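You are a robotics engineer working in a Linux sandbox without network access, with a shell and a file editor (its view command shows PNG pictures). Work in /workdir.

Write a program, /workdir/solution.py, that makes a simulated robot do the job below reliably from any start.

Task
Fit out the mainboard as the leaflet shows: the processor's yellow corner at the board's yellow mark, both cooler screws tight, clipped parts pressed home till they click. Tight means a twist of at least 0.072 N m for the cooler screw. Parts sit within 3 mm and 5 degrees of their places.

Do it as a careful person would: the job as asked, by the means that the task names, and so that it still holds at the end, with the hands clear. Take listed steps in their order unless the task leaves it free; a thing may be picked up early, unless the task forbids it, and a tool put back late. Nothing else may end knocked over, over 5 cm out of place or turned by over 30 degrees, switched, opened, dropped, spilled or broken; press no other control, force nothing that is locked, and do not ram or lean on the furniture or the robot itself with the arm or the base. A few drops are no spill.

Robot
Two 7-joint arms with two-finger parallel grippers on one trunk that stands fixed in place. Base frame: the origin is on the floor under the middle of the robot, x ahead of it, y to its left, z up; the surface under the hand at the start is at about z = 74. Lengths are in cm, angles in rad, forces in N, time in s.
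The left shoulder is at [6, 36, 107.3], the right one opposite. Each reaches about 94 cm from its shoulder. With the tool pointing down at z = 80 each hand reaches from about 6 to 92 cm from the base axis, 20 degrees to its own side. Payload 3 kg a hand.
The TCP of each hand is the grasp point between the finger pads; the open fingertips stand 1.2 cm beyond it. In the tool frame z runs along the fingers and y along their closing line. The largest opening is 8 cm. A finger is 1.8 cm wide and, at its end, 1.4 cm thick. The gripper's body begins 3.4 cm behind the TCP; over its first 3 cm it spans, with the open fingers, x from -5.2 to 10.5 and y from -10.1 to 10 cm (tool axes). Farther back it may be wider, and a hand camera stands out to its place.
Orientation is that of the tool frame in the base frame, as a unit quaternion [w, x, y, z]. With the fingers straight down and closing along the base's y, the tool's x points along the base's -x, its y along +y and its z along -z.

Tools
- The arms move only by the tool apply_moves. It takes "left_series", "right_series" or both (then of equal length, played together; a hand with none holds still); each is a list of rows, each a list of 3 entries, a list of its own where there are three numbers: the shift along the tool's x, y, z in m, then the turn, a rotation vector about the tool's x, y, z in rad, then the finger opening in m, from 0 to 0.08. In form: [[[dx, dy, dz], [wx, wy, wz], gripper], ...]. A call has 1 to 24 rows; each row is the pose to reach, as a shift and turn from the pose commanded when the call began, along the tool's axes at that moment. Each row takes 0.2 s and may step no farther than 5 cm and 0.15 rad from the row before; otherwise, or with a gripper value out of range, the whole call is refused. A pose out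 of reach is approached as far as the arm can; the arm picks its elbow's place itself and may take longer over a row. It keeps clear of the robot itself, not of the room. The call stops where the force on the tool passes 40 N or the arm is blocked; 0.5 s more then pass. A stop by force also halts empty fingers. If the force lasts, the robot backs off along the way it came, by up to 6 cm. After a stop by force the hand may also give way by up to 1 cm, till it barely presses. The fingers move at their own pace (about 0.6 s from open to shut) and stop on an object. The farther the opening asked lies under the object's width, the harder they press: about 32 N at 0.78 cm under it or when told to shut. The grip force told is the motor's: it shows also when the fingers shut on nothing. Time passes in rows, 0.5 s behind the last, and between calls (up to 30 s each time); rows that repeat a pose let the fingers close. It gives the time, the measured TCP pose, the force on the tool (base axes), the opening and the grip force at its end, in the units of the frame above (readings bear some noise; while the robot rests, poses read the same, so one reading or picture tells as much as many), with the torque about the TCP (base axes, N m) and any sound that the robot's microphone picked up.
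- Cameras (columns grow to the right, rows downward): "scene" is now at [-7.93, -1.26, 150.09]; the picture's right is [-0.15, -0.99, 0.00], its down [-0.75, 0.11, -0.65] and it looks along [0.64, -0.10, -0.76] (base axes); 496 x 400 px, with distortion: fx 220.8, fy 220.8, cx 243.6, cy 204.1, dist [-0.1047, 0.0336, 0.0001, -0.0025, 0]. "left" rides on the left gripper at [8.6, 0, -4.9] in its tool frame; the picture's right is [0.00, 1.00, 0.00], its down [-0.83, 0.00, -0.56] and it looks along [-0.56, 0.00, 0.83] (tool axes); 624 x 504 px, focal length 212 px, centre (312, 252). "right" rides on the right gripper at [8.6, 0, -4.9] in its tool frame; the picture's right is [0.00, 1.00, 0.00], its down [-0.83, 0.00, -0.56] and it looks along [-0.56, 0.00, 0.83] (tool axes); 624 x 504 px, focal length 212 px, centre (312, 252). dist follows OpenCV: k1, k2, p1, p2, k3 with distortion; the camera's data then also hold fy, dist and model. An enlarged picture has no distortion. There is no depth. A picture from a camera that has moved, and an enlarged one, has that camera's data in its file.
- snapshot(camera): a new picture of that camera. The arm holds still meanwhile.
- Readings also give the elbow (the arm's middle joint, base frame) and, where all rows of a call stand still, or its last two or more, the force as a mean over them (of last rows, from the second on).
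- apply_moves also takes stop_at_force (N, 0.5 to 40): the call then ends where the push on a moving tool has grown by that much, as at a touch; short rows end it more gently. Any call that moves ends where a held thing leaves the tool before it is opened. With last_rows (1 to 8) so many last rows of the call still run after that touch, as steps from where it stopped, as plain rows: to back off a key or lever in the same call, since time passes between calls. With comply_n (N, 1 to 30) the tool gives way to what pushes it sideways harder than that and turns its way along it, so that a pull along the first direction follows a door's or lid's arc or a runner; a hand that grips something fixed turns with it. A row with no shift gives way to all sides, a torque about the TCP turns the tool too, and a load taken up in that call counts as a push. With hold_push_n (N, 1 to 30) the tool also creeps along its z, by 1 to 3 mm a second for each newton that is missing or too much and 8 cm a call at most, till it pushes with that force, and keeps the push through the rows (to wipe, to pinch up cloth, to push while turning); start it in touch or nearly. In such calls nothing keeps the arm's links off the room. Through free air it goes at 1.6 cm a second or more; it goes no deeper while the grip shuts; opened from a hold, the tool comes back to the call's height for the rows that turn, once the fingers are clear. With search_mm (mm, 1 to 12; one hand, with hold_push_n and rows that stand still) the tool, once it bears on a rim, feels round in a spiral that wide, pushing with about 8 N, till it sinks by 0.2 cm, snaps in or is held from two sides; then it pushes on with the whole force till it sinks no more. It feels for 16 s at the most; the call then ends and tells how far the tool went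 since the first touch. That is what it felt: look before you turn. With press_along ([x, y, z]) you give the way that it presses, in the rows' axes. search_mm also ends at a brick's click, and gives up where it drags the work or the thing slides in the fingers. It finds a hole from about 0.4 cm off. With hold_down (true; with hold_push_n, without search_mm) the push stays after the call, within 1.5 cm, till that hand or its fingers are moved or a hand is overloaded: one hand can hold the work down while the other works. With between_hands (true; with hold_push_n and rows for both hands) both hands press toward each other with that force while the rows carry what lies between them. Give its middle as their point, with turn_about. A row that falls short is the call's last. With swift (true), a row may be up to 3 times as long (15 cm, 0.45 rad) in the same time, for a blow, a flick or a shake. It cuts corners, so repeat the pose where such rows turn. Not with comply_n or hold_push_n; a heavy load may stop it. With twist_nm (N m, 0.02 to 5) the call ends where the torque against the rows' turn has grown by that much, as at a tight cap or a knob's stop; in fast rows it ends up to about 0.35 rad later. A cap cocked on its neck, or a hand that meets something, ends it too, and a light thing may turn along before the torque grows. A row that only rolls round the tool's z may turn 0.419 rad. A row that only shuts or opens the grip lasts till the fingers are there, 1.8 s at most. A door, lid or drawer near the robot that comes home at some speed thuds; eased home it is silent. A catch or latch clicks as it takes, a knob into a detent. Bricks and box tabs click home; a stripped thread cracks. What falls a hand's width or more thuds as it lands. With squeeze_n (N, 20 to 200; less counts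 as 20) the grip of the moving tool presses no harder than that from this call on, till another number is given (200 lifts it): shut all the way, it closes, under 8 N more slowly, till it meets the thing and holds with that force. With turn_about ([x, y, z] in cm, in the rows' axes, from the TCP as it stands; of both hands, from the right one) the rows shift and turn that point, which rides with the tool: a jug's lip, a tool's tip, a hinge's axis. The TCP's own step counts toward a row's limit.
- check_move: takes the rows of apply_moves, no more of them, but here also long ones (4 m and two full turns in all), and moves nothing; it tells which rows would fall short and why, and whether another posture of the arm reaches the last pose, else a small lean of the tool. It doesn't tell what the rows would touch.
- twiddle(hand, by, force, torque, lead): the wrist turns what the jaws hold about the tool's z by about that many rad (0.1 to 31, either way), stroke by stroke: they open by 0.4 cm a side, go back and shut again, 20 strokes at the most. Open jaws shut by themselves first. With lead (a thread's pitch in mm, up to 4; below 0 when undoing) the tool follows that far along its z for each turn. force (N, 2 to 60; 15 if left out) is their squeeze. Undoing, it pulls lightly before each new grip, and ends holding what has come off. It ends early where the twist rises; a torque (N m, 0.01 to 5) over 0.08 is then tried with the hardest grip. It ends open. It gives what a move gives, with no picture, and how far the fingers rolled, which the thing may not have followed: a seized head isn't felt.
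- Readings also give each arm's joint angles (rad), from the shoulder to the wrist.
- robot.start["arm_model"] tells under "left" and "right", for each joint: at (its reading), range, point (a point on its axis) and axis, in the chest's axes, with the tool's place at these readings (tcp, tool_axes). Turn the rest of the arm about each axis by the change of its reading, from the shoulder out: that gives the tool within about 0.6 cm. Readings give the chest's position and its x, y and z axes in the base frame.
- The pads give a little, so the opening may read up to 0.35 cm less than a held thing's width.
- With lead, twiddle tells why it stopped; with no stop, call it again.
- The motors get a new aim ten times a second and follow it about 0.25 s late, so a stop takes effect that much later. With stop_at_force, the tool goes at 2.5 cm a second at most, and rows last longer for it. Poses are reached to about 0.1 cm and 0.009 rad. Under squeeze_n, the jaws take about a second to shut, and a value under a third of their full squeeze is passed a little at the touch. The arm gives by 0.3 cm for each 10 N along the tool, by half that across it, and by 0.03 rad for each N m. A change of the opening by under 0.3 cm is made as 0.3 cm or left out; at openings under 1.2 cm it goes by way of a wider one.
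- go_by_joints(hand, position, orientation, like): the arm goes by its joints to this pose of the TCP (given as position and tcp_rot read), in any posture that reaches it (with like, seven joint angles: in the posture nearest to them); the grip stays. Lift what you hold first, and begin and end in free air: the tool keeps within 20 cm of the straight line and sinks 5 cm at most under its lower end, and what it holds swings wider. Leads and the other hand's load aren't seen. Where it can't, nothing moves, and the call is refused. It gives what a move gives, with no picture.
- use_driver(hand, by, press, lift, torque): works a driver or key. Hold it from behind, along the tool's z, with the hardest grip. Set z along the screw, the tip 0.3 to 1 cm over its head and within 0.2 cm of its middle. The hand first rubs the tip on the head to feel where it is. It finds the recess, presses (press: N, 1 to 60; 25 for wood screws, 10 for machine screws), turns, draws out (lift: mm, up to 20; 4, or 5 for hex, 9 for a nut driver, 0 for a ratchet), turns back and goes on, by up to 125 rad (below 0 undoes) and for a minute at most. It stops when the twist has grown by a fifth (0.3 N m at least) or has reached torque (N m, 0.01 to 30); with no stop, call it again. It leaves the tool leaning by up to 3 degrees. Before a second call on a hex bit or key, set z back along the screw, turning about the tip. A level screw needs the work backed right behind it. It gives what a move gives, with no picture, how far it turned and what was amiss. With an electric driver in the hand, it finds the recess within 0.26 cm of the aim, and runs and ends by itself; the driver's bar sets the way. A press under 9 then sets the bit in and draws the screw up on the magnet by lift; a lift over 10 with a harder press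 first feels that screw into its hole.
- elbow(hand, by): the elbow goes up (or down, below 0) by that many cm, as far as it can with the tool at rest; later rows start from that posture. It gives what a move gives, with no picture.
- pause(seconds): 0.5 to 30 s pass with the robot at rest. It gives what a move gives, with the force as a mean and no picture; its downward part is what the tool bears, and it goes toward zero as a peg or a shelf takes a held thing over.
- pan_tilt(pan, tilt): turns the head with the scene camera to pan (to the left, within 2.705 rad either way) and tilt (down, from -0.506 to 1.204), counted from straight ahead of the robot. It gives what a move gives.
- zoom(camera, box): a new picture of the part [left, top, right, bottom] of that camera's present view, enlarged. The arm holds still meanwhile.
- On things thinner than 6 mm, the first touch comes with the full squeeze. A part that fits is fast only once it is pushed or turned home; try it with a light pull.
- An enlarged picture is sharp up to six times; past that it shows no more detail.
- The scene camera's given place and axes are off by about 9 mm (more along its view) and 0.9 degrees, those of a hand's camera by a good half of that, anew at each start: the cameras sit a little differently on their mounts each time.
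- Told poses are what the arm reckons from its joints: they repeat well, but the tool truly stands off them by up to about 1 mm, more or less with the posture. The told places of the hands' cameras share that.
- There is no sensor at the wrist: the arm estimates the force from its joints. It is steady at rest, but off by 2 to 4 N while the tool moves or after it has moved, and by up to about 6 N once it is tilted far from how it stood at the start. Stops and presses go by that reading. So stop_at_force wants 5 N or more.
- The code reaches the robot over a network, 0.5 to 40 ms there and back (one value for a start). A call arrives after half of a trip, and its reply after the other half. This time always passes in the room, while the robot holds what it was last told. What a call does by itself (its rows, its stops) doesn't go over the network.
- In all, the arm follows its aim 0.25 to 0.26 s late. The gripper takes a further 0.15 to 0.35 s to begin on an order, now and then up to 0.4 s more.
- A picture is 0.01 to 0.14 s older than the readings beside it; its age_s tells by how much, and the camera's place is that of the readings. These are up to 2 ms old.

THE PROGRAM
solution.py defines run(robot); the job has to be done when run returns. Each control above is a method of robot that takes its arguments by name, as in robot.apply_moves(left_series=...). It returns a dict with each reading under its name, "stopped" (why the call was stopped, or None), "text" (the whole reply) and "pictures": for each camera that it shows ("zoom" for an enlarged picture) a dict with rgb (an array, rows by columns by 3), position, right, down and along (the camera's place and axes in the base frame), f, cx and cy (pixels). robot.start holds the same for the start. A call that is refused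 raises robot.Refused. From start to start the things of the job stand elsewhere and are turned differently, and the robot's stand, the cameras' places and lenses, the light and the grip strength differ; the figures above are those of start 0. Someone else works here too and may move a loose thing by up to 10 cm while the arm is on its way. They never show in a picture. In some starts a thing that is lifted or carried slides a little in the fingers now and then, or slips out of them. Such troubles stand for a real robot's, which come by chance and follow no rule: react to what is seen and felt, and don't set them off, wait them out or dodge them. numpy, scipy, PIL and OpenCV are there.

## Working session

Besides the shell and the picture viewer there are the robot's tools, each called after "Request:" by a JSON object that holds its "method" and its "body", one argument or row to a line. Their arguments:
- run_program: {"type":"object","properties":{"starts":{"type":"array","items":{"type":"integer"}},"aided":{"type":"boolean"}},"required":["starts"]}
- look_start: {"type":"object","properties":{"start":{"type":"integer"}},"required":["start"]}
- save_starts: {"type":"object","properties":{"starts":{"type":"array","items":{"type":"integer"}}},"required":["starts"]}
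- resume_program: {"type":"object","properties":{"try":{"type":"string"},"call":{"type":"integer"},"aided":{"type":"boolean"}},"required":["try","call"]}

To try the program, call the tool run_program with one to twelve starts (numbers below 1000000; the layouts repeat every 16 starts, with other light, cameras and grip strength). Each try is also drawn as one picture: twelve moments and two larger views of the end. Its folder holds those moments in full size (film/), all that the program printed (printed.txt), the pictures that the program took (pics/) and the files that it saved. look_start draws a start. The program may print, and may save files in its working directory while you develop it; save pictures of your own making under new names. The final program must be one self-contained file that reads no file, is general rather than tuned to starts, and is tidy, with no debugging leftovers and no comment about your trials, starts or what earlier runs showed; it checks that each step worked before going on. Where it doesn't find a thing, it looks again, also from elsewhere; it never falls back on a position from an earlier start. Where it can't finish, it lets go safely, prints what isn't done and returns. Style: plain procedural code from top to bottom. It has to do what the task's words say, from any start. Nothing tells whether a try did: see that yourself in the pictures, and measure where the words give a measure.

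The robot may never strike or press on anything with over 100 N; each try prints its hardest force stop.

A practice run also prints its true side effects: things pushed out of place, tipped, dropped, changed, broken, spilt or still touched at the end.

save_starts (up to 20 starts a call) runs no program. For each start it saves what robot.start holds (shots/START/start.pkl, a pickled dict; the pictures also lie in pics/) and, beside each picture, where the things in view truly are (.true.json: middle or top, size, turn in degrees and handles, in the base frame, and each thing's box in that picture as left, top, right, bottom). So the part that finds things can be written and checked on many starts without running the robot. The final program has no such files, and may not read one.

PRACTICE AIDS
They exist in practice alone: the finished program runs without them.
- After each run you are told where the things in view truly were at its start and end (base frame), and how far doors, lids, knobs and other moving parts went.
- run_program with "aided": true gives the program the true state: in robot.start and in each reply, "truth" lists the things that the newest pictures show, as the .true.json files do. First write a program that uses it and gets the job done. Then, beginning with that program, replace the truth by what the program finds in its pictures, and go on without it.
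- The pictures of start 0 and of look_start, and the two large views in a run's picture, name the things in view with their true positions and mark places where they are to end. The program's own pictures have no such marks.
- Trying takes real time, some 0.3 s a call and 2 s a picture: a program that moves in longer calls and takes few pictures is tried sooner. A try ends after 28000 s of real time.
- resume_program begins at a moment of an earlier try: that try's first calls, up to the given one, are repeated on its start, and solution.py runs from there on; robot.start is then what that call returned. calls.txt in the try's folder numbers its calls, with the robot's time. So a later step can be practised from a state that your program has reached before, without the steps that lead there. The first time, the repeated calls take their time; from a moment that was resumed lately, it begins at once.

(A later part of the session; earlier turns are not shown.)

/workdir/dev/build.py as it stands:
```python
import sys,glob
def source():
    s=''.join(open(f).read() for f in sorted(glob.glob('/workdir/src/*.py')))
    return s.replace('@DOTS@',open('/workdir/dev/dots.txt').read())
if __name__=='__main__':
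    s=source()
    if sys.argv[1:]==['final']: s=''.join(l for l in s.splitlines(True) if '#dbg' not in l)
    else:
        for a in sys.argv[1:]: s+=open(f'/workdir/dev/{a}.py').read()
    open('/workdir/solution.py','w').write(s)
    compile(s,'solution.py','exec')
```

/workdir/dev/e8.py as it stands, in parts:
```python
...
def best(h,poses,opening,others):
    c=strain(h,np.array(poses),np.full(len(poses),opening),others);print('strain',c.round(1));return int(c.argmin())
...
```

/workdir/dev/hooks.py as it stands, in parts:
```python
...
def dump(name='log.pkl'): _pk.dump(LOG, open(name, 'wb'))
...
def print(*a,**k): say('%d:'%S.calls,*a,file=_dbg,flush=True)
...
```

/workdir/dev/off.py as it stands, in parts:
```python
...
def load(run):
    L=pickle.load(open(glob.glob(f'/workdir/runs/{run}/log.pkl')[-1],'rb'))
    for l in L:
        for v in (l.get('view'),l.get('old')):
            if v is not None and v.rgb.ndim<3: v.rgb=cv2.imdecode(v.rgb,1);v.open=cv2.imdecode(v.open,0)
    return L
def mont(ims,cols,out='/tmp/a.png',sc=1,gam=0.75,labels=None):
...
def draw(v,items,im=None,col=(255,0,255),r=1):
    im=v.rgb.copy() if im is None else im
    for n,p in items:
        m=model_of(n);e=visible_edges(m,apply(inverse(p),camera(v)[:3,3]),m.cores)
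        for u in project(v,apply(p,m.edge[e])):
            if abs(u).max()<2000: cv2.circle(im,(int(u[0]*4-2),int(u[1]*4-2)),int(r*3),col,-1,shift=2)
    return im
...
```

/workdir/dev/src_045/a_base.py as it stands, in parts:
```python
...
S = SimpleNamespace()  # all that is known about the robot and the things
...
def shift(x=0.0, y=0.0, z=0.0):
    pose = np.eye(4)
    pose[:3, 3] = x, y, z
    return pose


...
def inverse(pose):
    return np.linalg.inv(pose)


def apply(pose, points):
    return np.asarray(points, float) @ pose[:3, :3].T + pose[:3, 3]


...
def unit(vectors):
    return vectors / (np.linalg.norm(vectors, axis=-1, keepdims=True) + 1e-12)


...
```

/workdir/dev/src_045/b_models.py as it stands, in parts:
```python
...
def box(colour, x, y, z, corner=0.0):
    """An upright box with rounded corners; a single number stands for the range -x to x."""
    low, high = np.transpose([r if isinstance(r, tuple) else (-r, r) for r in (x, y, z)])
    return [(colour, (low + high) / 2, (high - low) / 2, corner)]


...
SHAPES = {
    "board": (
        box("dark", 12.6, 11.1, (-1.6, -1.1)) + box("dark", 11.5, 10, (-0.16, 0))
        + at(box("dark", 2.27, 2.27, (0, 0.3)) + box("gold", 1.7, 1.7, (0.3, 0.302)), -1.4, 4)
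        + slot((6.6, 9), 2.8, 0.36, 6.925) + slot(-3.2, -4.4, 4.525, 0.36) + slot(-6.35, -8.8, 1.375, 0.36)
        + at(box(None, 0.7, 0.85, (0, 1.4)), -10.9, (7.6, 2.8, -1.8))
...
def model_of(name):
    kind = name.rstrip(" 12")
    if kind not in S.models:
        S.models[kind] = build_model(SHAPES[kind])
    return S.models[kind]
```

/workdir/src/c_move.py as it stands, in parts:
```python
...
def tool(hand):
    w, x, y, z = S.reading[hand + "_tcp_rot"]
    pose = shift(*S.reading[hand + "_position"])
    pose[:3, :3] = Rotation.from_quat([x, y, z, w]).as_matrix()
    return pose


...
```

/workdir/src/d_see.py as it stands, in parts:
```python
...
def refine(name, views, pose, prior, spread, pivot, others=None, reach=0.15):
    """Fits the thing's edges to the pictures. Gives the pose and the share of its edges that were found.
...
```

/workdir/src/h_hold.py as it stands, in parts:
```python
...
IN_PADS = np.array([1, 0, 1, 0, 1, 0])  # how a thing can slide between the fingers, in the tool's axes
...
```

```bash
cd /workdir && cat dev/off.py; for s in 307 310 311; do echo == $s; cat runs/048_start$s/printed.txt; done; sed -n '/^796:/,/^813:/p' runs/049_start307/debug.txt | cut -c1-200
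```

```text
import sys,pickle,glob,time
sys.path.insert(0,'/workdir/dev')
from build import source
exec(compile(source(),'SRC','exec'))
np.set_printoptions(precision=3,suppress=True,linewidth=170)
def load(run):
    L=pickle.load(open(glob.glob(f'/workdir/runs/{run}/log.pkl')[-1],'rb'))
    for l in L:
        for v in (l.get('view'),l.get('old')):
            if v is not None and v.rgb.ndim<3: v.rgb=cv2.imdecode(v.rgb,1);v.open=cv2.imdecode(v.open,0)
    return L
def mont(ims,cols,out='/tmp/a.png',sc=1,gam=0.75,labels=None):
    h=max(i.shape[0] for i in ims);w=max(i.shape[1] for i in ims)
    rows=(len(ims)+cols-1)//cols
    M=np.zeros((rows*h,cols*w,3),np.uint8)
    for i,im in enumerate(ims):
        im=(255*(np.clip(im,0,255)/255.)**gam).astype(np.uint8).copy()
        if im.ndim==2: im=np.dstack([im]*3)
        if labels: cv2.putText(im,str(labels[i]),(4,24),0,0.55/sc,(255,255,0),2)
        M[(i//cols)*h:(i//cols)*h+im.shape[0],(i%cols)*w:(i%cols)*w+im.shape[1]]=im
    if sc!=1: M=cv2.resize(M,None,fx=sc,fy=sc,interpolation=cv2.INTER_AREA)
    cv2.imwrite(out,M[...,::-1])
def oldview(l):
    T=l.get('tool')
    if T is None: T=shift(*l['pose'][0]);T[:3,:3]=l['pose'][1]
    q=Rotation.from_matrix(T[:3,:3]).as_quat();h=l['hand']
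    S.reading={h+'_tcp_rot':[q[3],*q[:3]],h+'_position':T[:3,3],h+'_grip_width':l.get('g',8)}
    v=as_view(h,l['cam']);v.tag=l['tag'];v.truth=l.get('truth');return v
def fresh():
    CAM=shift(8.6,0,-4.9);CAM[:3,:3]=np.array([[0,1,0],[-0.8264,0,-0.563],[-0.563,0,0.8264]]).T;S.mount={h:CAM.copy() for h in HANDS};S.balance={h:np.ones(3,np.float32) for h in HANDS};S.random=np.random.default_rng(0)
S.models={};fresh()
def draw(v,items,im=None,col=(255,0,255),r=1):
    im=v.rgb.copy() if im is None else im
    for n,p in items:
        m=model_of(n);e=visible_edges(m,apply(inverse(p),camera(v)[:3,3]),m.cores)
        for u in project(v,apply(p,m.edge[e])):
            if abs(u).max()<2000: cv2.circle(im,(int(u[0]*4-2),int(u[1]*4-2)),int(r*3),col,-1,shift=2)
    return im
def show(p): return '(%.2f %.2f %.2f y%.1f t%.1f)'%(*p[:3,3],heading(p),np.degrees(np.arccos(min(1,p[2,2]))))
def six(p): return '[%.2f %.2f %.2f | %.1f %.1f %.1f]'%(*p[:3,3],*np.degrees(rotation_vector(p)))
def state(path):
    d=pickle.load(open(glob.glob('/workdir/runs/'+path)[0],'rb'))[-1];vars(S).update(d)
def ray(v,uv):
    c=camera(v);return c[:3,3],unit(c[:3,:3]@np.append((np.array(uv)-v.centre)/v.f,1))
def tri(*obs):
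    A=0;b=0
    for v,uv in obs:
        o,d=ray(v,uv);M=np.eye(3)-np.outer(d,d);A=A+M;b=b+M@o
    p=np.linalg.solve(A,b);return p,[np.linalg.norm(np.cross(p-ray(v,uv)[0],ray(v,uv)[1])).round(3) for v,uv in obs]
def fake(widths={}):
    S.reading={}
    for h in HANDS:
        T=S.aim[h];q=Rotation.from_matrix(T[:3,:3]).as_quat()
        S.reading.update({h+'_tcp_rot':[q[3],*q[:3]],h+'_position':T[:3,3],h+'_grip_width':widths.get(h,S.opening[h]),h+'_joint angles':postures(h,[T])[0][0]})
def why(hand,start,goal,others,n=12):
    own=carried(hand);ends=gaps([start,goal],own,others);print('ends',ends,'rooms',postures(hand,[start,goal])[1],'j7',postures(hand,[start,goal])[0][:,6])
    for k,way in enumerate(plain_ways(hand,start,goal)):
        fine=np.array([p for a,b in zip([start]+way,way) for p in line(a,b,1.5,4)])
        lee=[e+0.3*np.linalg.norm(fine[:,:2,3]-p[:2,3],axis=1)-0.15 for e,p in zip(ends,(start,goal))]
        g=gaps(fine,own,others)-np.minimum(np.min(lee,0),1.5);a,room=postures(hand,[start]+way)
        if k%3==0 and k<3*n: print(k,len(way),'top %.0f gap %.2f at %d/%d room %.2f at %d dj %.1f arm %.1f'%(fine[:,2,3].max(),g.min(),g.argmin(),len(g),room[2:].min(),room[2:].argmin(),np.abs(np.diff(a[:,6])).max(),arm_gaps(hand,a).min()))
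== 307
Trying again: the video card has to be pressed home in its middle
Trying again: the video card has to be pressed home in its middle
Trying again: the fingers met something
Trying again: the fingers did not get hold of the video card
Trying again: the fingers did not get hold of the video card
Trying again: the fingers did not get hold of the video card
All parts are fitted and both screws are tight.
== 310
Trying again: the processor has slipped out of the fingers
Trying again: the screw 2 has slipped out of the fingers
Trying again: the network card has slipped out of the fingers
Trying again: the video card has to be pressed home in its middle
Trying again: the video card does not click home
All parts are fitted and both screws are tight.
== 311
Trying again: the screw 1 cannot be passed to the other hand
Trying again: the screw 2 has slipped out of the fingers
Trying again: the screw 2 has slipped out of the fingers
Trying again: the memory 1 has slipped out of the fingers
Trying again: the fingers met something
Trying again: the left hand does not get there
Trying again: the memory 1 is no longer where it was
Trying again: the memory 1 is no longer where it was
Trying again: the memory 1 is no longer where it was
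Trying again: the memory 1 is no longer where it was
Trying again: the memory 1 is no longer where it was
Trying again: the memory 1 is no longer where it was
Trying again: the memory 1 is no longer where it was
All parts are fitted and both screws are tight.
796: TRUE held video card off(tool) [-0.1  -0.06 -0.3 ] in tool [ 0.45 -0.04  2.54] yaw 0.0 tilt 0 belief (48.77 -18.89 78.09 y0.7 t0.1)
796: in hand video card [0.01 -0.00 0.01 | -0.1 -0.0 0.3] 0.92 2.11
798: over [-0.03 -0.03 1.11 | 0.0 0.1 -0.1]
799:     apply_moves l f[2.1,0.1,-2.6] tq[-0.11,0.05,0.21] w2.11 g40 | stopped in row 8 (left hand): FORCE
799: lowered [-0.04 -0.01 0.37 | 0.0 0.2 -0.2]
800: push (48.83 -19.84 81.83 y0.6 t156.2) l f[1.8,-0.7,2.1] tq[-0.24,0.09,0.31] w2.11 g40 | 
801: push (48.84 -19.84 81.82 y0.7 t156.3) l f[3.1,-0.2,8.2] tq[-0.16,0.27,0.26] w2.11 g40 | 
802: push (48.89 -19.87 81.75 y0.4 t156.5) l f[1.9,0.9,11.0] tq[0.0,0.22,0.26] w2.11 g39 | 
803: push (48.94 -19.81 81.67 y0.5 t156.1) l f[5.5,-1.4,15.3] tq[0.1,0.53,0.2] w2.11 g40 | 
804: push (48.95 -19.82 81.66 y0.6 t156.2) l f[2.7,-0.7,20.5] tq[0.19,0.33,0.35] w2.11 g39 | 
805: push (48.98 -19.84 81.63 y0.5 t156.1) l f[2.5,0.8,25.4] tq[0.31,0.31,0.29] w2.11 g40 | 
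806: push (49.02 -19.84 81.47 y0.5 t155.9) l f[5.5,1.9,26.2] tq[0.33,0.53,0.13] w2.11 g40 | 
807: push (49.02 -19.82 81.47 y0.6 t155.8) l f[4.1,0.1,28.0] tq[0.3,0.12,0.27] w2.11 g40 | 
808: push (49.01 -19.83 81.47 y0.5 t155.8) l f[3.9,0.5,29.7] tq[0.31,0.11,0.35] w2.11 g40 | 
811: eased l f[2.0,-3.2,-2.1] tq[-0.3,-0.03,0.28] w2.11 g40 | 
813: Trying again: the video card has to be pressed home in its middle
```

```bash
cd /workdir && cat > dev/t30.py <<'EOF'
exec(open('/workdir/dev/off.py').read())
import os
from multiprocessing import Pool
TN={'processor':'processor','frame':'socket frame','cooler':'processor cooler','tall sink':'tall regulator heat sink','low sink':'low regulator heat sink','chipset sink':'chipset heat sink','drive sink':'drive heat sink','screw':'cooler screw','fan':'cooler fan','memory':'memory stick','video card':'video card','network card':'network card'}
def one(run):
    out=[]
    try: L=load(run)
    except Exception: return out
    for l in L:
        if l['tag']!='held' or not l.get('truth'): continue
        name=l['name'];v=l['view'];S.mount=l['mount'];S.balance=l['balance']
        if not hasattr(v,'maps') or not v.maps: v.maps=[]
        if not l['held'].get(v.hand): continue
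        grip=l['held'][v.hand][1];before=v.tool@grip;m=model_of(name)
        c=[t for t in l['truth'] if t['name']==TN.get(name.rstrip(' 12'))]
        if not c: continue
        t=min(c,key=lambda t:np.linalg.norm(t['centre']-apply(before,m.middle)))
        pivot, spread = v.tool @ shift(z=0.6), np.array([0.1, 0.1, 0.1, 0.02, 0.03, 0.02])
        try: best = refine(name, [v], before, before, spread, pivot)
        except Exception as e: print(run,e);break
        sag = unit(-v.tool[2, :3] * IN_PADS[:3])
        fits=[best]
        for d in (0.13,0.26,0.4):
            st=pivot@shift(*d*sag)@inverse(pivot)@before
            fits.append(refine(name,[v],st,st,spread,pivot,reach=0.15))
        err=lambda p:v.tool[:3,:3].T@(t['centre']-apply(p,m.middle))
        out.append((run,l['call'],name,err(before),[(err(p),s) for p,s in fits],sag))
    return out
runs=[os.path.basename(os.path.dirname(f)) for f in sorted(glob.glob('/workdir/runs/04*/log.pkl')+glob.glob('/workdir/runs/038*/log.pkl'))]
print(len(runs))
with Pool(min(8,os.cpu_count())) as p: R=sum(p.map(one,runs,1),[])
pickle.dump(R,open('/tmp/t30.pkl','wb'));print(len(R))
EOF
nproc; time python3 dev/t30.py 2>&1 | tail -5
```

```text
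2
53
1827
real	1m4.660s
user	1m53.220s
sys	0m4.947s
```

```bash
cd /workdir && cat > dev/t31.py <<'EOF'
import pickle,numpy as np
np.set_printoptions(precision=2,suppress=True,linewidth=170)
R=pickle.load(open('/tmp/t30.pkl','rb'))
for kind in ['processor','frame','low sink','tall sink','drive sink','chipset sink','cooler','screw','fan','memory','network card','video card']:
    rs=[r for r in R if r[2].startswith(kind) and np.linalg.norm(r[3])<0.8]
    print(kind,len(rs),'before err z mean/sd',np.mean([r[3][2] for r in rs]).round(2),np.std([r[3][2] for r in rs]).round(2),'| real slides(z>.2)',sum(r[3][2]>0.2 for r in rs))
    line=''
    for gain in (0.04,0.08,0.12,0.2,9):
        E=[];n=0
        for r in rs:
            f=r[4];b=f[0]
            if b[1]<0.93:
                b=max([b]+[x for x in f[1:] if x[1]>b[1]+gain],key=lambda x:x[1])
            n+=b is not f[0]
            E.append(b[0])
        E=np.array(E);line+='  g%.2f: acc %d bad %d rms %.3f'%(gain,n,(np.abs(E[:,[0,2]]).max(1)>0.22).sum(),np.sqrt((E[:,[0,2]]**2).sum(1).mean()))
    print('   ',line)
print()
for r in R:
    if r[2]=='video card' and np.linalg.norm(r[3])<0.8:
        f=r[4];b=max(f[1:],key=lambda x:x[1])
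        if b[1]>f[0][1]+0.04 or abs(f[0][0]).max()>0.25: print(r[0],r[1],'before',r[3],'base',f[0][0],round(f[0][1],2),'slide',b[0],round(b[1],2))
EOF
python3 dev/t31.py
```

```text
processor 98 before err z mean/sd -0.0 0.04 | real slides(z>.2) 0
      g0.04: acc 2 bad 0 rms 0.061  g0.08: acc 0 bad 0 rms 0.062  g0.12: acc 0 bad 0 rms 0.062  g0.20: acc 0 bad 0 rms 0.062  g9.00: acc 0 bad 0 rms 0.062
frame 113 before err z mean/sd -0.01 0.06 | real slides(z>.2) 2
      g0.04: acc 2 bad 1 rms 0.071  g0.08: acc 1 bad 1 rms 0.071  g0.12: acc 1 bad 1 rms 0.071  g0.20: acc 1 bad 1 rms 0.071  g9.00: acc 0 bad 2 rms 0.078
low sink 107 before err z mean/sd 0.0 0.05 | real slides(z>.2) 0
      g0.04: acc 0 bad 0 rms 0.062  g0.08: acc 0 bad 0 rms 0.062  g0.12: acc 0 bad 0 rms 0.062  g0.20: acc 0 bad 0 rms 0.062  g9.00: acc 0 bad 0 rms 0.062
tall sink 95 before err z mean/sd 0.0 0.07 | real slides(z>.2) 3
      g0.04: acc 4 bad 0 rms 0.062  g0.08: acc 4 bad 0 rms 0.062  g0.12: acc 4 bad 0 rms 0.062  g0.20: acc 4 bad 0 rms 0.062  g9.00: acc 0 bad 2 rms 0.080
drive sink 110 before err z mean/sd 0.0 0.06 | real slides(z>.2) 2
      g0.04: acc 3 bad 0 rms 0.058  g0.08: acc 3 bad 0 rms 0.058  g0.12: acc 3 bad 0 rms 0.058  g0.20: acc 3 bad 0 rms 0.058  g9.00: acc 0 bad 2 rms 0.074
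chipset sink 79 before err z mean/sd 0.0 0.04 | real slides(z>.2) 0
      g0.04: acc 1 bad 0 rms 0.061  g0.08: acc 1 bad 0 rms 0.061  g0.12: acc 1 bad 0 rms 0.061  g0.20: acc 0 bad 0 rms 0.060  g9.00: acc 0 bad 0 rms 0.060
cooler 123 before err z mean/sd -0.01 0.07 | real slides(z>.2) 2
      g0.04: acc 3 bad 0 rms 0.066  g0.08: acc 2 bad 0 rms 0.067  g0.12: acc 2 bad 0 rms 0.067  g0.20: acc 1 bad 1 rms 0.071  g9.00: acc 0 bad 2 rms 0.088
screw 395 before err z mean/sd -0.01 0.07 | real slides(z>.2) 3
      g0.04: acc 39 bad 17 rms 0.126  g0.08: acc 25 bad 16 rms 0.124  g0.12: acc 15 bad 16 rms 0.123  g0.20: acc 13 bad 16 rms 0.123  g9.00: acc 0 bad 11 rms 0.113
fan 163 before err z mean/sd 0.01 0.11 | real slides(z>.2) 6
      g0.04: acc 4 bad 4 rms 0.103  g0.08: acc 4 bad 4 rms 0.103  g0.12: acc 3 bad 4 rms 0.115  g0.20: acc 3 bad 4 rms 0.115  g9.00: acc 0 bad 6 rms 0.127
memory 227 before err z mean/sd 0.01 0.13 | real slides(z>.2) 8
      g0.04: acc 25 bad 13 rms 0.152  g0.08: acc 10 bad 11 rms 0.151  g0.12: acc 5 bad 9 rms 0.142  g0.20: acc 3 bad 9 rms 0.142  g9.00: acc 0 bad 12 rms 0.150
network card 96 before err z mean/sd -0.0 0.08 | real slides(z>.2) 2
      g0.04: acc 7 bad 6 rms 0.118  g0.08: acc 2 bad 6 rms 0.114  g0.12: acc 1 bad 7 rms 0.121  g0.20: acc 1 bad 7 rms 0.121  g9.00: acc 0 bad 7 rms 0.121
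video card 206 before err z mean/sd -0.04 0.15 | real slides(z>.2) 3
      g0.04: acc 30 bad 50 rms 0.258  g0.08: acc 19 bad 51 rms 0.254  g0.12: acc 12 bad 51 rms 0.251  g0.20: acc 3 bad 49 rms 0.248  g9.00: acc 0 bad 48 rms 0.245

038_start179 923 before [-0.01  0.04  0.11] base [-0.05  0.05  0.17] 0.75 slide [ 0.06 -0.03 -0.07] 0.81
038_start187 751 before [0.14 0.06 0.1 ] base [0.19 0.08 0.1 ] 0.69 slide [0.21 0.06 0.04] 0.82
042_start224 845 before [-0.04 -0.    0.14] base [-0.06 -0.01  0.18] 0.73 slide [-0.08 -0.    0.14] 0.83
042_start225 770 before [-0.67 -0.16 -0.07] base [-0.63 -0.05 -0.02] 0.51 slide [-0.62 -0.12 -0.2 ] 0.48
042_start229 741 before [0.05 0.05 0.16] base [0.05 0.02 0.15] 0.6 slide [ 0.15  0.02 -0.2 ] 0.69
042_start232 734 before [ 0.01 -0.02  0.1 ] base [-0.04  0.03  0.15] 0.66 slide [ 0.16 -0.04 -0.2 ] 0.83
042_start232 744 before [ 0.11  0.05 -0.27] base [ 0.12  0.04 -0.3 ] 0.77 slide [ 0.2   0.07 -0.47] 0.8
042_start233 852 before [-0.07 -0.    0.03] base [-0.05  0.03  0.11] 0.72 slide [ 0.12 -0.03 -0.3 ] 0.84
042_start236 730 before [0.58 0.01 0.12] base [ 0.59 -0.02  0.12] 0.56 slide [ 0.66  0.02 -0.14] 0.77
042_start236 742 before [ 0.59 -0.02 -0.25] base [ 0.47 -0.04 -0.13] 0.38 slide [ 0.65 -0.07 -0.35] 0.3
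043_start241 1581 before [ 0.1  -0.16  0.64] base [ 0.11 -0.14  0.69] 0.45 slide [ 0.16 -0.15  0.58] 0.48
043_start241 1593 before [-0.02  0.04  0.28] base [-0.01  0.02  0.23] 0.69 slide [-0.07  0.03  0.2 ] 0.78
043_start245 1942 before [ 0.21 -0.04 -0.74] base [ 0.28 -0.15 -0.77] 0.54 slide [ 0.26 -0.07 -1.22] 0.43
043_start245 2009 before [0.08 0.08 0.17] base [0.05 0.09 0.23] 0.73 slide [ 0.24  0.   -0.21] 0.82
043_start246 1278 before [-0.03  0.02 -0.03] base [-0.04 -0.   -0.01] 0.82 slide [-0.01 -0.   -0.01] 0.86
043_start246 1309 before [0.03 0.03 0.08] base [-0.02  0.08  0.14] 0.71 slide [ 0.23  0.01 -0.26] 0.85
043_start246 1340 before [ 0.13 -0.06 -0.28] base [ 0.12 -0.07 -0.28] 0.85 slide [ 0.15 -0.07 -0.36] 0.85
043_start246 1355 before [ 0.14 -0.   -0.27] base [ 0.13 -0.01 -0.26] 0.79 slide [ 0.17 -0.   -0.35] 0.78
043_start247 902 before [ 0.08 -0.03  0.07] base [ 0.07 -0.06  0.13] 0.65 slide [ 0.09 -0.11 -0.11] 0.75
043_start247 953 before [0.07 0.03 0.06] base [0.02 0.06 0.13] 0.79 slide [ 0.12 -0.04 -0.15] 0.86
043_start250 1238 before [0.02 0.02 0.09] base [0.02 0.09 0.16] 0.65 slide [ 0.02  0.05 -0.14] 0.71
043_start252 2253 before [ 0.31  0.   -0.22] base [ 0.29  0.01 -0.18] 0.6 slide [ 0.33  0.01 -0.23] 0.49
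043_start252 2481 before [ 0.01 -0.   -0.44] base [-0.02 -0.03 -0.27] 0.55 slide [-0.03  0.01 -0.54] 0.48
043_start252 2801 before [ 0.54  0.04 -0.21] base [ 0.54  0.06 -0.21] 0.2 slide [ 0.54  0.06 -0.33] 0.2
043_start252 2831 before [ 0.52  0.09 -0.02] base [ 0.5   0.08 -0.  ] 0.17 slide [ 0.39  0.07 -0.28] 0.21
043_start252 2856 before [ 0.52  0.07 -0.28] base [ 0.5   0.06 -0.27] 0.19 slide [ 0.3   0.05 -0.62] 0.2
043_start252 2886 before [ 0.16  0.03 -0.28] base [ 0.16  0.02 -0.28] 1.0 slide [ 0.13  0.02 -0.32] 1.0
043_start252 2985 before [-0.12  0.09 -0.02] base [-0.1   0.14 -0.04] 0.76 slide [-0.05  0.14 -0.04] 0.8
043_start252 3074 before [ 0.65  0.04 -0.08] base [ 0.64  0.09 -0.09] 0.26 slide [ 0.63  0.08 -0.2 ] 0.24
043_start252 3105 before [0.58 0.05 0.14] base [0.56 0.04 0.14] 0.16 slide [ 0.49  0.01 -0.13] 0.2
043_start252 3136 before [ 0.54  0.03 -0.45] base [ 0.52  0.02 -0.44] 0.13 slide [ 0.34  0.03 -0.8 ] 0.2
043_start252 3313 before [ 0.26  0.01 -0.07] base [ 0.23 -0.   -0.07] 0.69 slide [ 0.22  0.   -0.18] 0.77
043_start252 3340 before [ 0.48 -0.02 -0.08] base [ 0.46  0.01 -0.07] 0.31 slide [ 0.44 -0.03 -0.21] 0.35
043_start252 3371 before [ 0.57 -0.    0.04] base [0.54 0.01 0.03] 0.18 slide [ 0.49 -0.05 -0.24] 0.17
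043_start252 3402 before [ 0.64 -0.04  0.01] base [ 0.64 -0.02  0.03] 0.11 slide [ 0.53 -0.06 -0.26] 0.29
043_start252 3431 before [ 0.31 -0.01 -0.5 ] base [ 0.28 -0.05 -0.49] 0.39 slide [ 0.14 -0.06 -0.71] 0.38
043_start252 3457 before [-0.26  0.03 -0.7 ] base [-0.26  0.03 -0.71] 0.61 slide [-0.35  0.03 -0.8 ] 0.65
045_start272 736 before [0.08 0.05 0.11] base [0.04 0.06 0.25] 0.67 slide [ 0.13 -0.01 -0.04] 0.8
045_start275 482 before [-0.17 -0.02 -0.14] base [-0.13 -0.04 -0.17] 0.83 slide [-0.23 -0.02 -0.29] 0.91
045_start275 669 before [ 0.26 -0.02 -0.06] base [ 0.3  -0.02 -0.1 ] 0.6 slide [ 0.02 -0.01 -0.37] 0.85
045_start275 678 before [ 0.08  0.08 -0.36] base [ 0.    0.07 -0.37] 0.94 slide [ 0.08  0.07 -0.42] 0.68
045_start279 526 before [ 0.16 -0.03  0.04] base [ 0.14 -0.04  0.04] 0.65 slide [ 0.18 -0.08 -0.18] 0.73
045_start279 645 before [ 0.05 -0.01  0.17] base [ 0.02 -0.01  0.24] 0.68 slide [ 0.13 -0.08 -0.1 ] 0.74
045_start283 748 before [-0.1   0.02 -0.02] base [-0.1   0.02 -0.02] 0.73 slide [-0.09  0.02 -0.  ] 0.85
045_start283 936 before [-0.16  0.09 -0.24] base [-0.16  0.1  -0.27] 0.74 slide [-0.16  0.03 -0.71] 0.66
045_start286 472 before [-0.05  0.03  0.05] base [-0.07  0.01  0.05] 0.62 slide [-0.07  0.04 -0.2 ] 0.81
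045_start286 516 before [-0.27  0.08  0.13] base [-0.28  0.08  0.12] 0.73 slide [-0.19  0.08  0.12] 0.7
045_start286 528 before [0.3  0.07 0.05] base [ 0.16  0.05 -0.06] 0.71 slide [ 0.18  0.05 -0.3 ] 0.84
049_start307 786 before [ 0.02 -0.   -0.1 ] base [ 0.07 -0.   -0.18] 0.68 slide [-0.2  -0.01 -0.4 ] 0.9
049_start307 796 before [-0.1  -0.06 -0.3 ] base [-0.11 -0.06 -0.31] 0.92 slide [-0.1  -0.07 -0.36] 0.92
049_start307 840 before [-0.04  0.05 -0.14] base [-0.05  0.09 -0.11] 0.58 slide [-0.04  0.01 -0.55] 0.69
049_start307 844 before [-0.06  0.08 -0.6 ] base [-0.06  0.08 -0.61] 0.71 slide [-0.08  0.07 -0.64] 0.68
049_start311 788 before [ 0.03 -0.08  0.15] base [ 0.01 -0.08  0.16] 0.71 slide [-0.01 -0.07  0.12] 0.76
```

```bash
cd /workdir && cat > dev/t32.py <<'EOF'
exec(open('/workdir/dev/off.py').read())
ims=[];lab=[]
for run,c in [('049_start307',786),('042_start233',852),('045_start275',669)]:
    L=load(run)
    for l in L:
        if l['tag']=='held' and l['call']==c:
            v=l['view'];S.mount=l['mount'];m=model_of('video card');before=v.tool@l['held'][v.hand][1]
            t=[t for t in l['truth'] if t['name']=='video card'][0]
            true=shift(*(t['centre']-apply(before,m.middle)))@before
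            print(t)
            ims+=[v.rgb,draw(v,[('video card',true)],r=.7),draw(v,[('video card',l['pose'])],r=.7)];lab+=['raw','true','fit']
mont(ims,3,sc=.8,labels=lab)
EOF
python3 dev/t32.py
```

```text
{'name': 'video card', 'centre': [54.0, 25.2, 83.7], 'size': [15.2, 2.1, 6.8], 'yaw': -138.0, 'tilt': 64, 'foot_top_z': [76.3, 91.1]}
{'name': 'video card', 'centre': [44.3, -0.4, 82.6], 'size': [15.2, 2.1, 6.8], 'yaw': 180.0, 'tilt': 48, 'foot_top_z': [77.0, 88.2]}
{'name': 'video card', 'centre': [64.3, 12.0, 83.6], 'size': [15.2, 2.1, 6.8], 'yaw': -168.0, 'tilt': 63, 'foot_top_z': [76.2, 91.0]}
```

View /tmp/a.png

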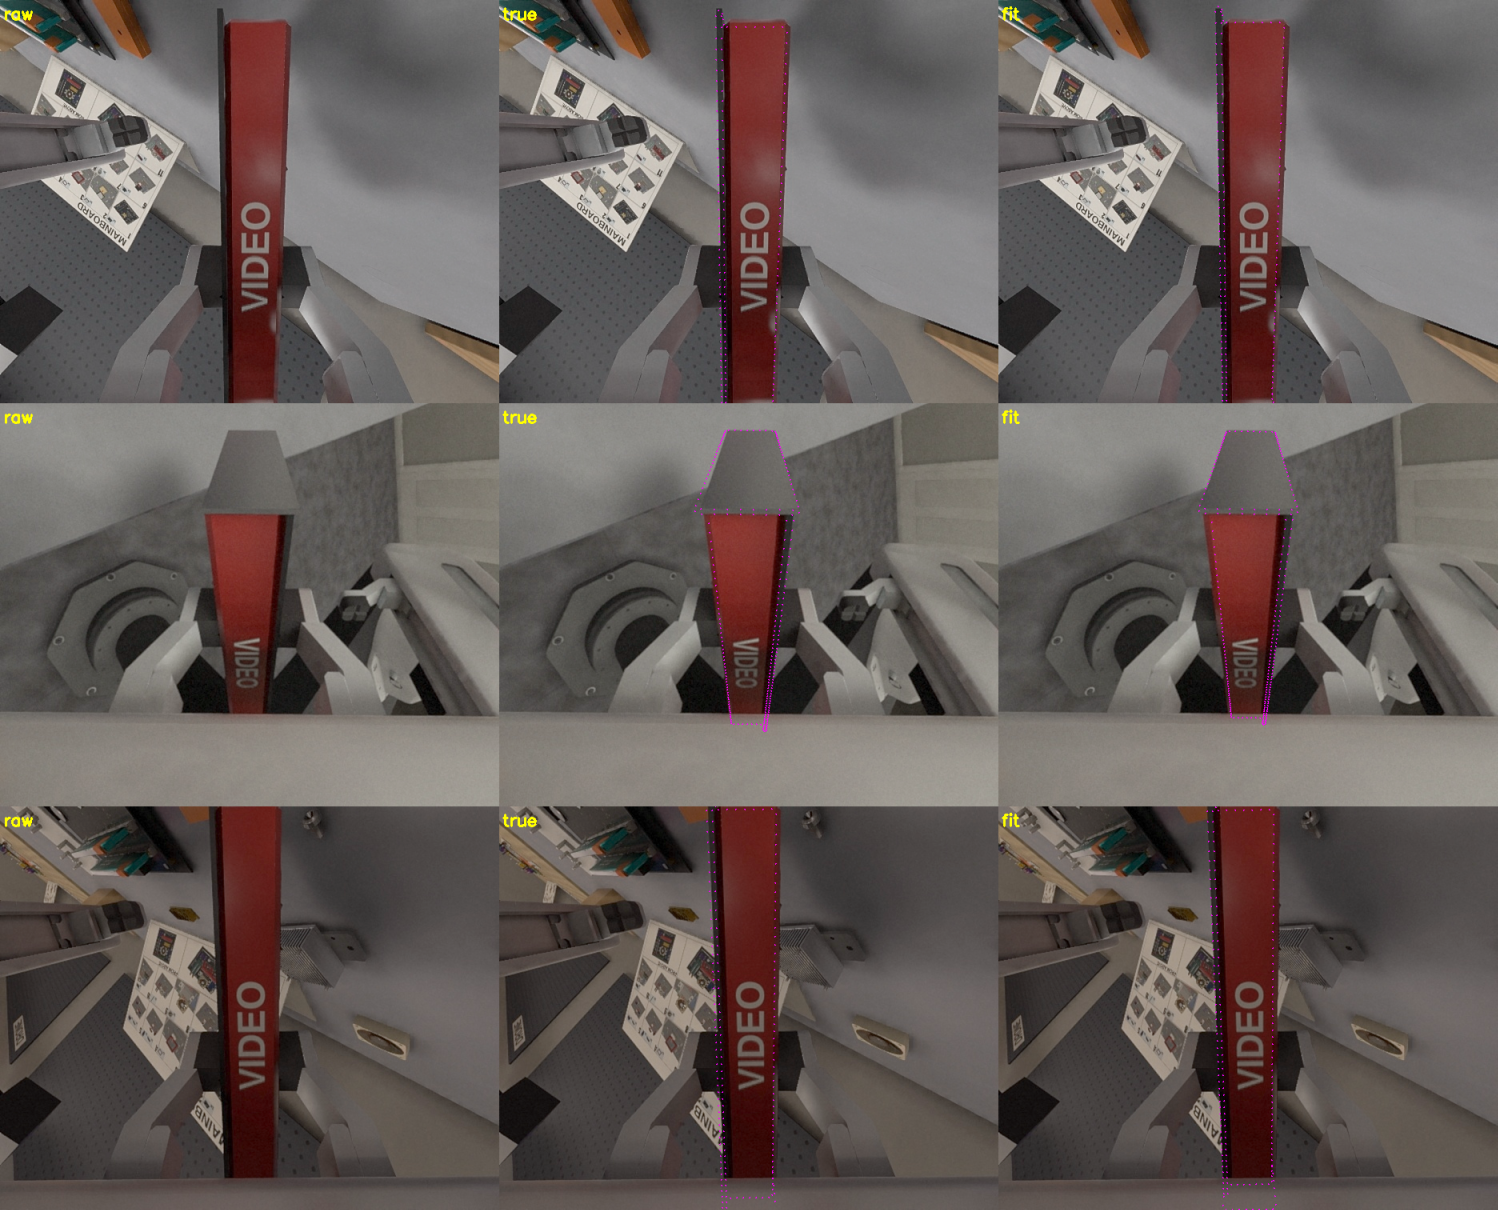

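```bash
cd /workdir && sed -n '/^def refine/,/^def [a-z_]*(/p' src/d_see.py | head -80; cat > dev/t33.py <<'EOF'
exec(open('/workdir/dev/off.py').read())
import os
D=[]
for f in sorted(glob.glob('/workdir/runs/04*/log.pkl')+glob.glob('/workdir/runs/038*/log.pkl')):
    run=os.path.basename(os.path.dirname(f))
    if run in('043_start252',): continue
    try: L=load(run)
    except Exception: continue
    for l in L:
        if l['tag']!='held' or not l.get('truth') or l['name']!='video card': continue
        v=l['view']
        if not l['held'].get(v.hand): continue
        before=v.tool@l['held'][v.hand][1];m=model_of('video card')
        c=[t for t in l['truth'] if t['name']=='video card']
        if not c: continue
        e=c[0]['centre']-apply(before,m.middle)
        if np.linalg.norm(e)<0.45: D.append((run,l['call'],v,l['mount'],l['balance'],before,np.array(c[0]['centre']),e))
pickle.dump(D,open('/tmp/vid.pkl','wb'));print(len(D))
EOF
python3 dev/t33.py
```

```text
def refine(name, views, pose, prior, spread, pivot, others=None, reach=0.15):
    """Fits the thing's edges to the pictures. Gives the pose and the share of its edges that were found.

    The pose may leave the prior by about the spread, along and about the pivot's axes.
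    """
    model = model_of(name)
    images = [cv2.GaussianBlur(view.rgb.astype(np.float32), (0, 0), 0.8) for view in views]
    seen = []
    for view in views:
        eye = camera(view)[:3, 3]
        chosen = np.flatnonzero(visible_edges(model, apply(inverse(pose), eye), model.cores))
        points = apply(pose, model.edge[chosen])
        clear = in_picture(view, project(view, points), 6) & (points[:, 2] > TABLE - 0.1)
        hiding = fingers_in(view)
        seen.append(chosen[clear & ~covered(points, eye, joined(hiding, others) if others else hiding)])
    if sum(map(len, seen)) < 20:
        return pose, 0.0
    for stage in reach * np.array([1, 0.7, 0.5, 0.35, 0.25, 0.25]):
        slopes, misses, weights, limits = [], [], [], []
        for view, image, chosen in zip(views, images, seen):
            if len(chosen) == 0:
                continue
            points = apply(pose, model.edge[chosen])
            spots = project(view, points)
            along = unit(project(view, apply(pose, model.edge[chosen] + 0.01 * model.tangent[chosen])) - spots)
            normals = along[:, ::-1] * [1, -1]
            scale = sharpness(view, points.mean(0))
            span = np.ceil(max(2.5, stage * scale) * 2) / 2
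            offsets, contrast = find_edges(image, spots, normals, span)
            slope = np.column_stack([((project(view, points + 0.001 * axis) - spots) * normals).sum(1) * 1000
                                     for axis in pivot[:3, :3].T])
            slopes.append(np.hstack([slope, np.cross(apply(inverse(pivot), points), slope)]))
            misses.append(offsets)
            weights.append(np.minimum(contrast / 10, 1) * (contrast > 2.2))
            limits.append(np.tile([span / 4, max(1.2, 0.025 * scale)], (len(chosen), 1)))
        slopes, misses, weights, limits = map(np.concatenate, (slopes, misses, weights, limits))
        away = six_of(inverse(pivot) @ pose @ inverse(prior) @ pivot)
        firmness = np.diag(max(10, len(misses) / 25) / np.square(spread))
        step = np.zeros(6)
        for _ in range(8):
            weighted = slopes.T * weights / (1 + ((misses - slopes @ step) / limits[:, 0]) ** 2)
            step = np.linalg.solve(weighted @ slopes + firmness, weighted @ misses - firmness @ away)
        pose = pivot @ nudge(step) @ inverse(pivot) @ pose
    found = (np.abs(misses - slopes @ step) < limits[:, 1]) & (weights > 0)
    ways = np.abs(model.tangent[np.concatenate(seen)]).argmax(1)
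    return pose, float(np.average(found, weights=np.bincount(ways)[ways] ** -0.5))  # a rare direction tells more


# ---------------------------------------------------------------- the board's dots

def gold_dots(view, board):
159
```

```bash
cd /workdir && cat > dev/t34.py <<'EOF'
exec(open('/workdir/dev/off.py').read())
from multiprocessing import Pool
D=pickle.load(open('/tmp/vid.pkl','rb'))
MID=model_of('video card').middle.copy()
def shape(sy=-1.93,st=6.1,by=-2.05,bt=6.75,pt=6.33,ch=0,by2=0.08,sx=9,px=9.29):
    sh=box("red", (-5.45, sx), (sy, -0.08), (0.82, st)) if not ch else box("red", (-5.45, sx), (sy+ch, -0.08), (0.82, st))+box("red", (-5.45+ch, sx-ch), (sy, sy+ch+.01), (0.82+ch, st-ch))
    return (box("gold", 4.26, 0.08, (0, 0.54)) + box("dark", (-5.71, px), 0.08, (0.54, pt)) + sh + box(None, (-5.83, -5.71), (by, by2), (0.2, bt)))
def ev(kw):
    SHAPES['video card']=shape(**kw);S.models={};out=[]
    for run,c,v,mt,bal,before,cen,e in D:
        S.mount=mt;S.balance=bal
        st0=shift(*e)@before
        pivot, spread = v.tool @ shift(z=0.6), np.array([0.1, 0.1, 0.1, 0.02, 0.03, 0.02])
        b=refine('video card',[v],st0,st0,spread,pivot)
        sag = unit(-v.tool[2, :3] * IN_PADS[:3]);best=b
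        if b[1]<.93:
            for d in (0.13,0.26,0.4):
                s=pivot@shift(*d*sag)@inverse(pivot)@st0
                f=refine('video card',[v],s,s,spread,pivot,reach=0.15)
                if f[1]>b[1]+.04 and f[1]>best[1]: best=f
        face=abs((inverse(v.tool)@before)[1,1])>.8
        # which end is toward the camera
        end=(inverse(v.tool)@before)[0,0]>0
        out.append([2*face+end,b[1],best is not b,*(v.tool[:3,:3].T@(cen-apply(best[0],MID)))])
    o=np.array(out,float);s=str(kw)
    for g in range(4):
        q=o[o[:,0]==g]
        if len(q)>3: s+='\n    g%d n%d score %.2f slid %d mean %s rms %.3f'%(g,len(q),q[:,1].mean(),q[:,2].sum(),q[:,3:].mean(0).round(2),np.sqrt((q[:,3:]**2).sum(1).mean()))
    return s
V=eval(sys.argv[1])
with Pool(2) as p:
    for s in p.imap(ev,V): print(s)
EOF
time python3 dev/t34.py "[{},dict(sy=-1.88),dict(sy=-1.83),dict(st=6.0),dict(by=-1.95),dict(sy=-1.88,by=-1.95),dict(ch=.12),dict(ch=.12,by=-1.95,sy=-1.88)]"
```

```text
{}
    g0 n47 score 0.88 slid 4 mean [ 0.01  0.02 -0.03] rms 0.088
    g1 n26 score 0.80 slid 4 mean [-0.01 -0.01 -0.03] rms 0.099
    g2 n70 score 0.71 slid 28 mean [ 0.07  0.   -0.07] rms 0.191
    g3 n16 score 0.70 slid 7 mean [-0.05 -0.01 -0.15] rms 0.225
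{'sy': -1.88}
    g0 n47 score 0.88 slid 4 mean [ 0.01  0.02 -0.03] rms 0.088
    g1 n26 score 0.80 slid 4 mean [-0.01 -0.01 -0.04] rms 0.098
    g2 n70 score 0.72 slid 16 mean [ 0.05  0.01 -0.04] rms 0.132
    g3 n16 score 0.75 slid 6 mean [-0.03 -0.02 -0.08] rms 0.133
{'sy': -1.83}
    g0 n47 score 0.88 slid 4 mean [ 0.01  0.02 -0.03] rms 0.088
    g1 n26 score 0.80 slid 1 mean [-0.01 -0.01 -0.03] rms 0.080
    g2 n70 score 0.71 slid 18 mean [ 0.04  0.01 -0.03] rms 0.157
    g3 n16 score 0.79 slid 4 mean [-0.04 -0.04  0.03] rms 0.103
{'st': 6.0}
    g0 n47 score 0.88 slid 4 mean [ 0.01  0.02 -0.03] rms 0.088
    g1 n26 score 0.77 slid 2 mean [-0.02 -0.01 -0.02] rms 0.067
    g2 n70 score 0.70 slid 23 mean [ 0.06  0.   -0.06] rms 0.176
    g3 n16 score 0.69 slid 9 mean [-0.04 -0.01 -0.16] rms 0.230
{'by': -1.95}
    g0 n47 score 0.89 slid 4 mean [ 0.    0.02 -0.03] rms 0.089
    g1 n26 score 0.80 slid 3 mean [-0.01 -0.   -0.02] rms 0.073
    g2 n70 score 0.78 slid 19 mean [ 0.03  0.01 -0.03] rms 0.147
    g3 n16 score 0.71 slid 7 mean [-0.05 -0.01 -0.15] rms 0.225
{'sy': -1.88, 'by': -1.95}
    g0 n47 score 0.89 slid 4 mean [ 0.    0.02 -0.03] rms 0.089
    g1 n26 score 0.80 slid 3 mean [-0.02 -0.01 -0.02] rms 0.070
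    g2 n70 score 0.82 slid 8 mean [ 0.02  0.01 -0.02] rms 0.092
    g3 n16 score 0.75 slid 6 mean [-0.03 -0.02 -0.08] rms 0.133
{'ch': 0.12}
    g0 n47 score 0.88 slid 4 mean [ 0.01  0.02 -0.03] rms 0.088
    g1 n26 score 0.77 slid 3 mean [-0.03 -0.01 -0.03] rms 0.080
    g2 n70 score 0.65 slid 19 mean [ 0.05  0.01 -0.03] rms 0.154
    g3 n16 score 0.64 slid 5 mean [-0.02 -0.03 -0.04] rms 0.129
{'ch': 0.12, 'by': -1.95, 'sy': -1.88}
    g0 n47 score 0.89 slid 4 mean [ 0.    0.02 -0.03] rms 0.089
    g1 n26 score 0.76 slid 1 mean [-0.02 -0.01 -0.02] rms 0.079
    g2 n70 score 0.72 slid 6 mean [0.01 0.02 0.02] rms 0.100
    g3 n16 score 0.63 slid 6 mean [-0.05 -0.03 -0.04] rms 0.151
real	0m25.419s
user	0m40.554s
sys	0m7.567s
```

```bash
cd /workdir && python3 dev/t34.py "[dict(sy=sy,by=by,st=st) for sy in (-1.88,-1.85,-1.82) for by in (-1.95,-1.9) for st in (6.1,6.03)]+[dict(sy=-1.85,by=-1.93,st=6.05,bt=6.65),dict(sy=-1.85,by=-1.93,st=6.05,bt=6.85),dict(sy=-1.85,by=-1.93,st=6.05,pt=6.25),dict(sy=-1.85,by=-1.93,st=6.05,pt=6.4),dict(sy=-1.85,by=-1.93,st=6.05,sx=8.9),dict(sy=-1.85,by=-1.93,st=6.05,by2=.12)]" | awk '/^\{/{printf "\n%s ",$0;next}{printf "| %s %s %s ",$4,$6,$NF}'
```

```text
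{'sy': -1.88, 'by': -1.95, 'st': 6.1} | 0.89 4 0.089 | 0.80 3 0.070 | 0.82 8 0.092 | 0.75 6 0.133 
{'sy': -1.88, 'by': -1.95, 'st': 6.03} | 0.89 4 0.089 | 0.78 6 0.077 | 0.81 7 0.095 | 0.76 5 0.125 
{'sy': -1.88, 'by': -1.9, 'st': 6.1} | 0.89 4 0.089 | 0.80 4 0.101 | 0.76 11 0.102 | 0.76 6 0.133 
{'sy': -1.88, 'by': -1.9, 'st': 6.03} | 0.89 4 0.089 | 0.78 6 0.077 | 0.76 12 0.107 | 0.76 5 0.125 
{'sy': -1.85, 'by': -1.95, 'st': 6.1} | 0.89 4 0.089 | 0.80 2 0.104 | 0.81 5 0.091 | 0.80 4 0.094 
{'sy': -1.85, 'by': -1.95, 'st': 6.03} | 0.89 4 0.089 | 0.79 5 0.071 | 0.79 9 0.101 | 0.79 4 0.109 
{'sy': -1.85, 'by': -1.9, 'st': 6.1} | 0.89 4 0.089 | 0.80 2 0.097 | 0.77 7 0.092 | 0.80 4 0.094 
{'sy': -1.85, 'by': -1.9, 'st': 6.03} | 0.89 4 0.089 | 0.79 5 0.071 | 0.76 9 0.115 | 0.80 4 0.109 
{'sy': -1.82, 'by': -1.95, 'st': 6.1} | 0.89 4 0.089 | 0.80 2 0.077 | 0.78 4 0.104 | 0.80 2 0.108 
{'sy': -1.82, 'by': -1.95, 'st': 6.03} | 0.89 4 0.089 | 0.79 5 0.080 | 0.77 6 0.105 | 0.75 3 0.129 
{'sy': -1.82, 'by': -1.9, 'st': 6.1} | 0.89 4 0.089 | 0.80 2 0.094 | 0.77 9 0.110 | 0.80 2 0.108 
{'sy': -1.82, 'by': -1.9, 'st': 6.03} | 0.89 4 0.089 | 0.78 6 0.096 | 0.75 8 0.130 | 0.76 3 0.129 
{'sy': -1.85, 'by': -1.93, 'st': 6.05, 'bt': 6.65} | 0.88 4 0.089 | 0.77 5 0.077 | 0.77 6 0.095 | 0.79 4 0.103 
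{'sy': -1.85, 'by': -1.93, 'st': 6.05, 'bt': 6.85} | 0.89 4 0.088 | 0.77 5 0.077 | 0.80 8 0.105 | 0.79 4 0.103 
{'sy': -1.85, 'by': -1.93, 'st': 6.05, 'pt': 6.25} | 0.87 1 0.100 | 0.75 2 0.102 | 0.80 3 0.110 | 0.79 4 0.116 
{'sy': -1.85, 'by': -1.93, 'st': 6.05, 'pt': 6.4} | 0.86 10 0.100 | 0.78 4 0.096 | 0.78 7 0.106 | 0.78 5 0.105 
{'sy': -1.85, 'by': -1.93, 'st': 6.05, 'sx': 8.9} | 0.89 4 0.089 | 0.76 1 0.072 | 0.80 4 0.103 | 0.74 4 0.154 
{'sy': -1.85, 'by': -1.93, 'st': 6.05, 'by2': 0.12} | 0.89 4 0.089 | 0.79 5 0.078 | 0.80 8 0.110 | 0.79 4 0.103 
```

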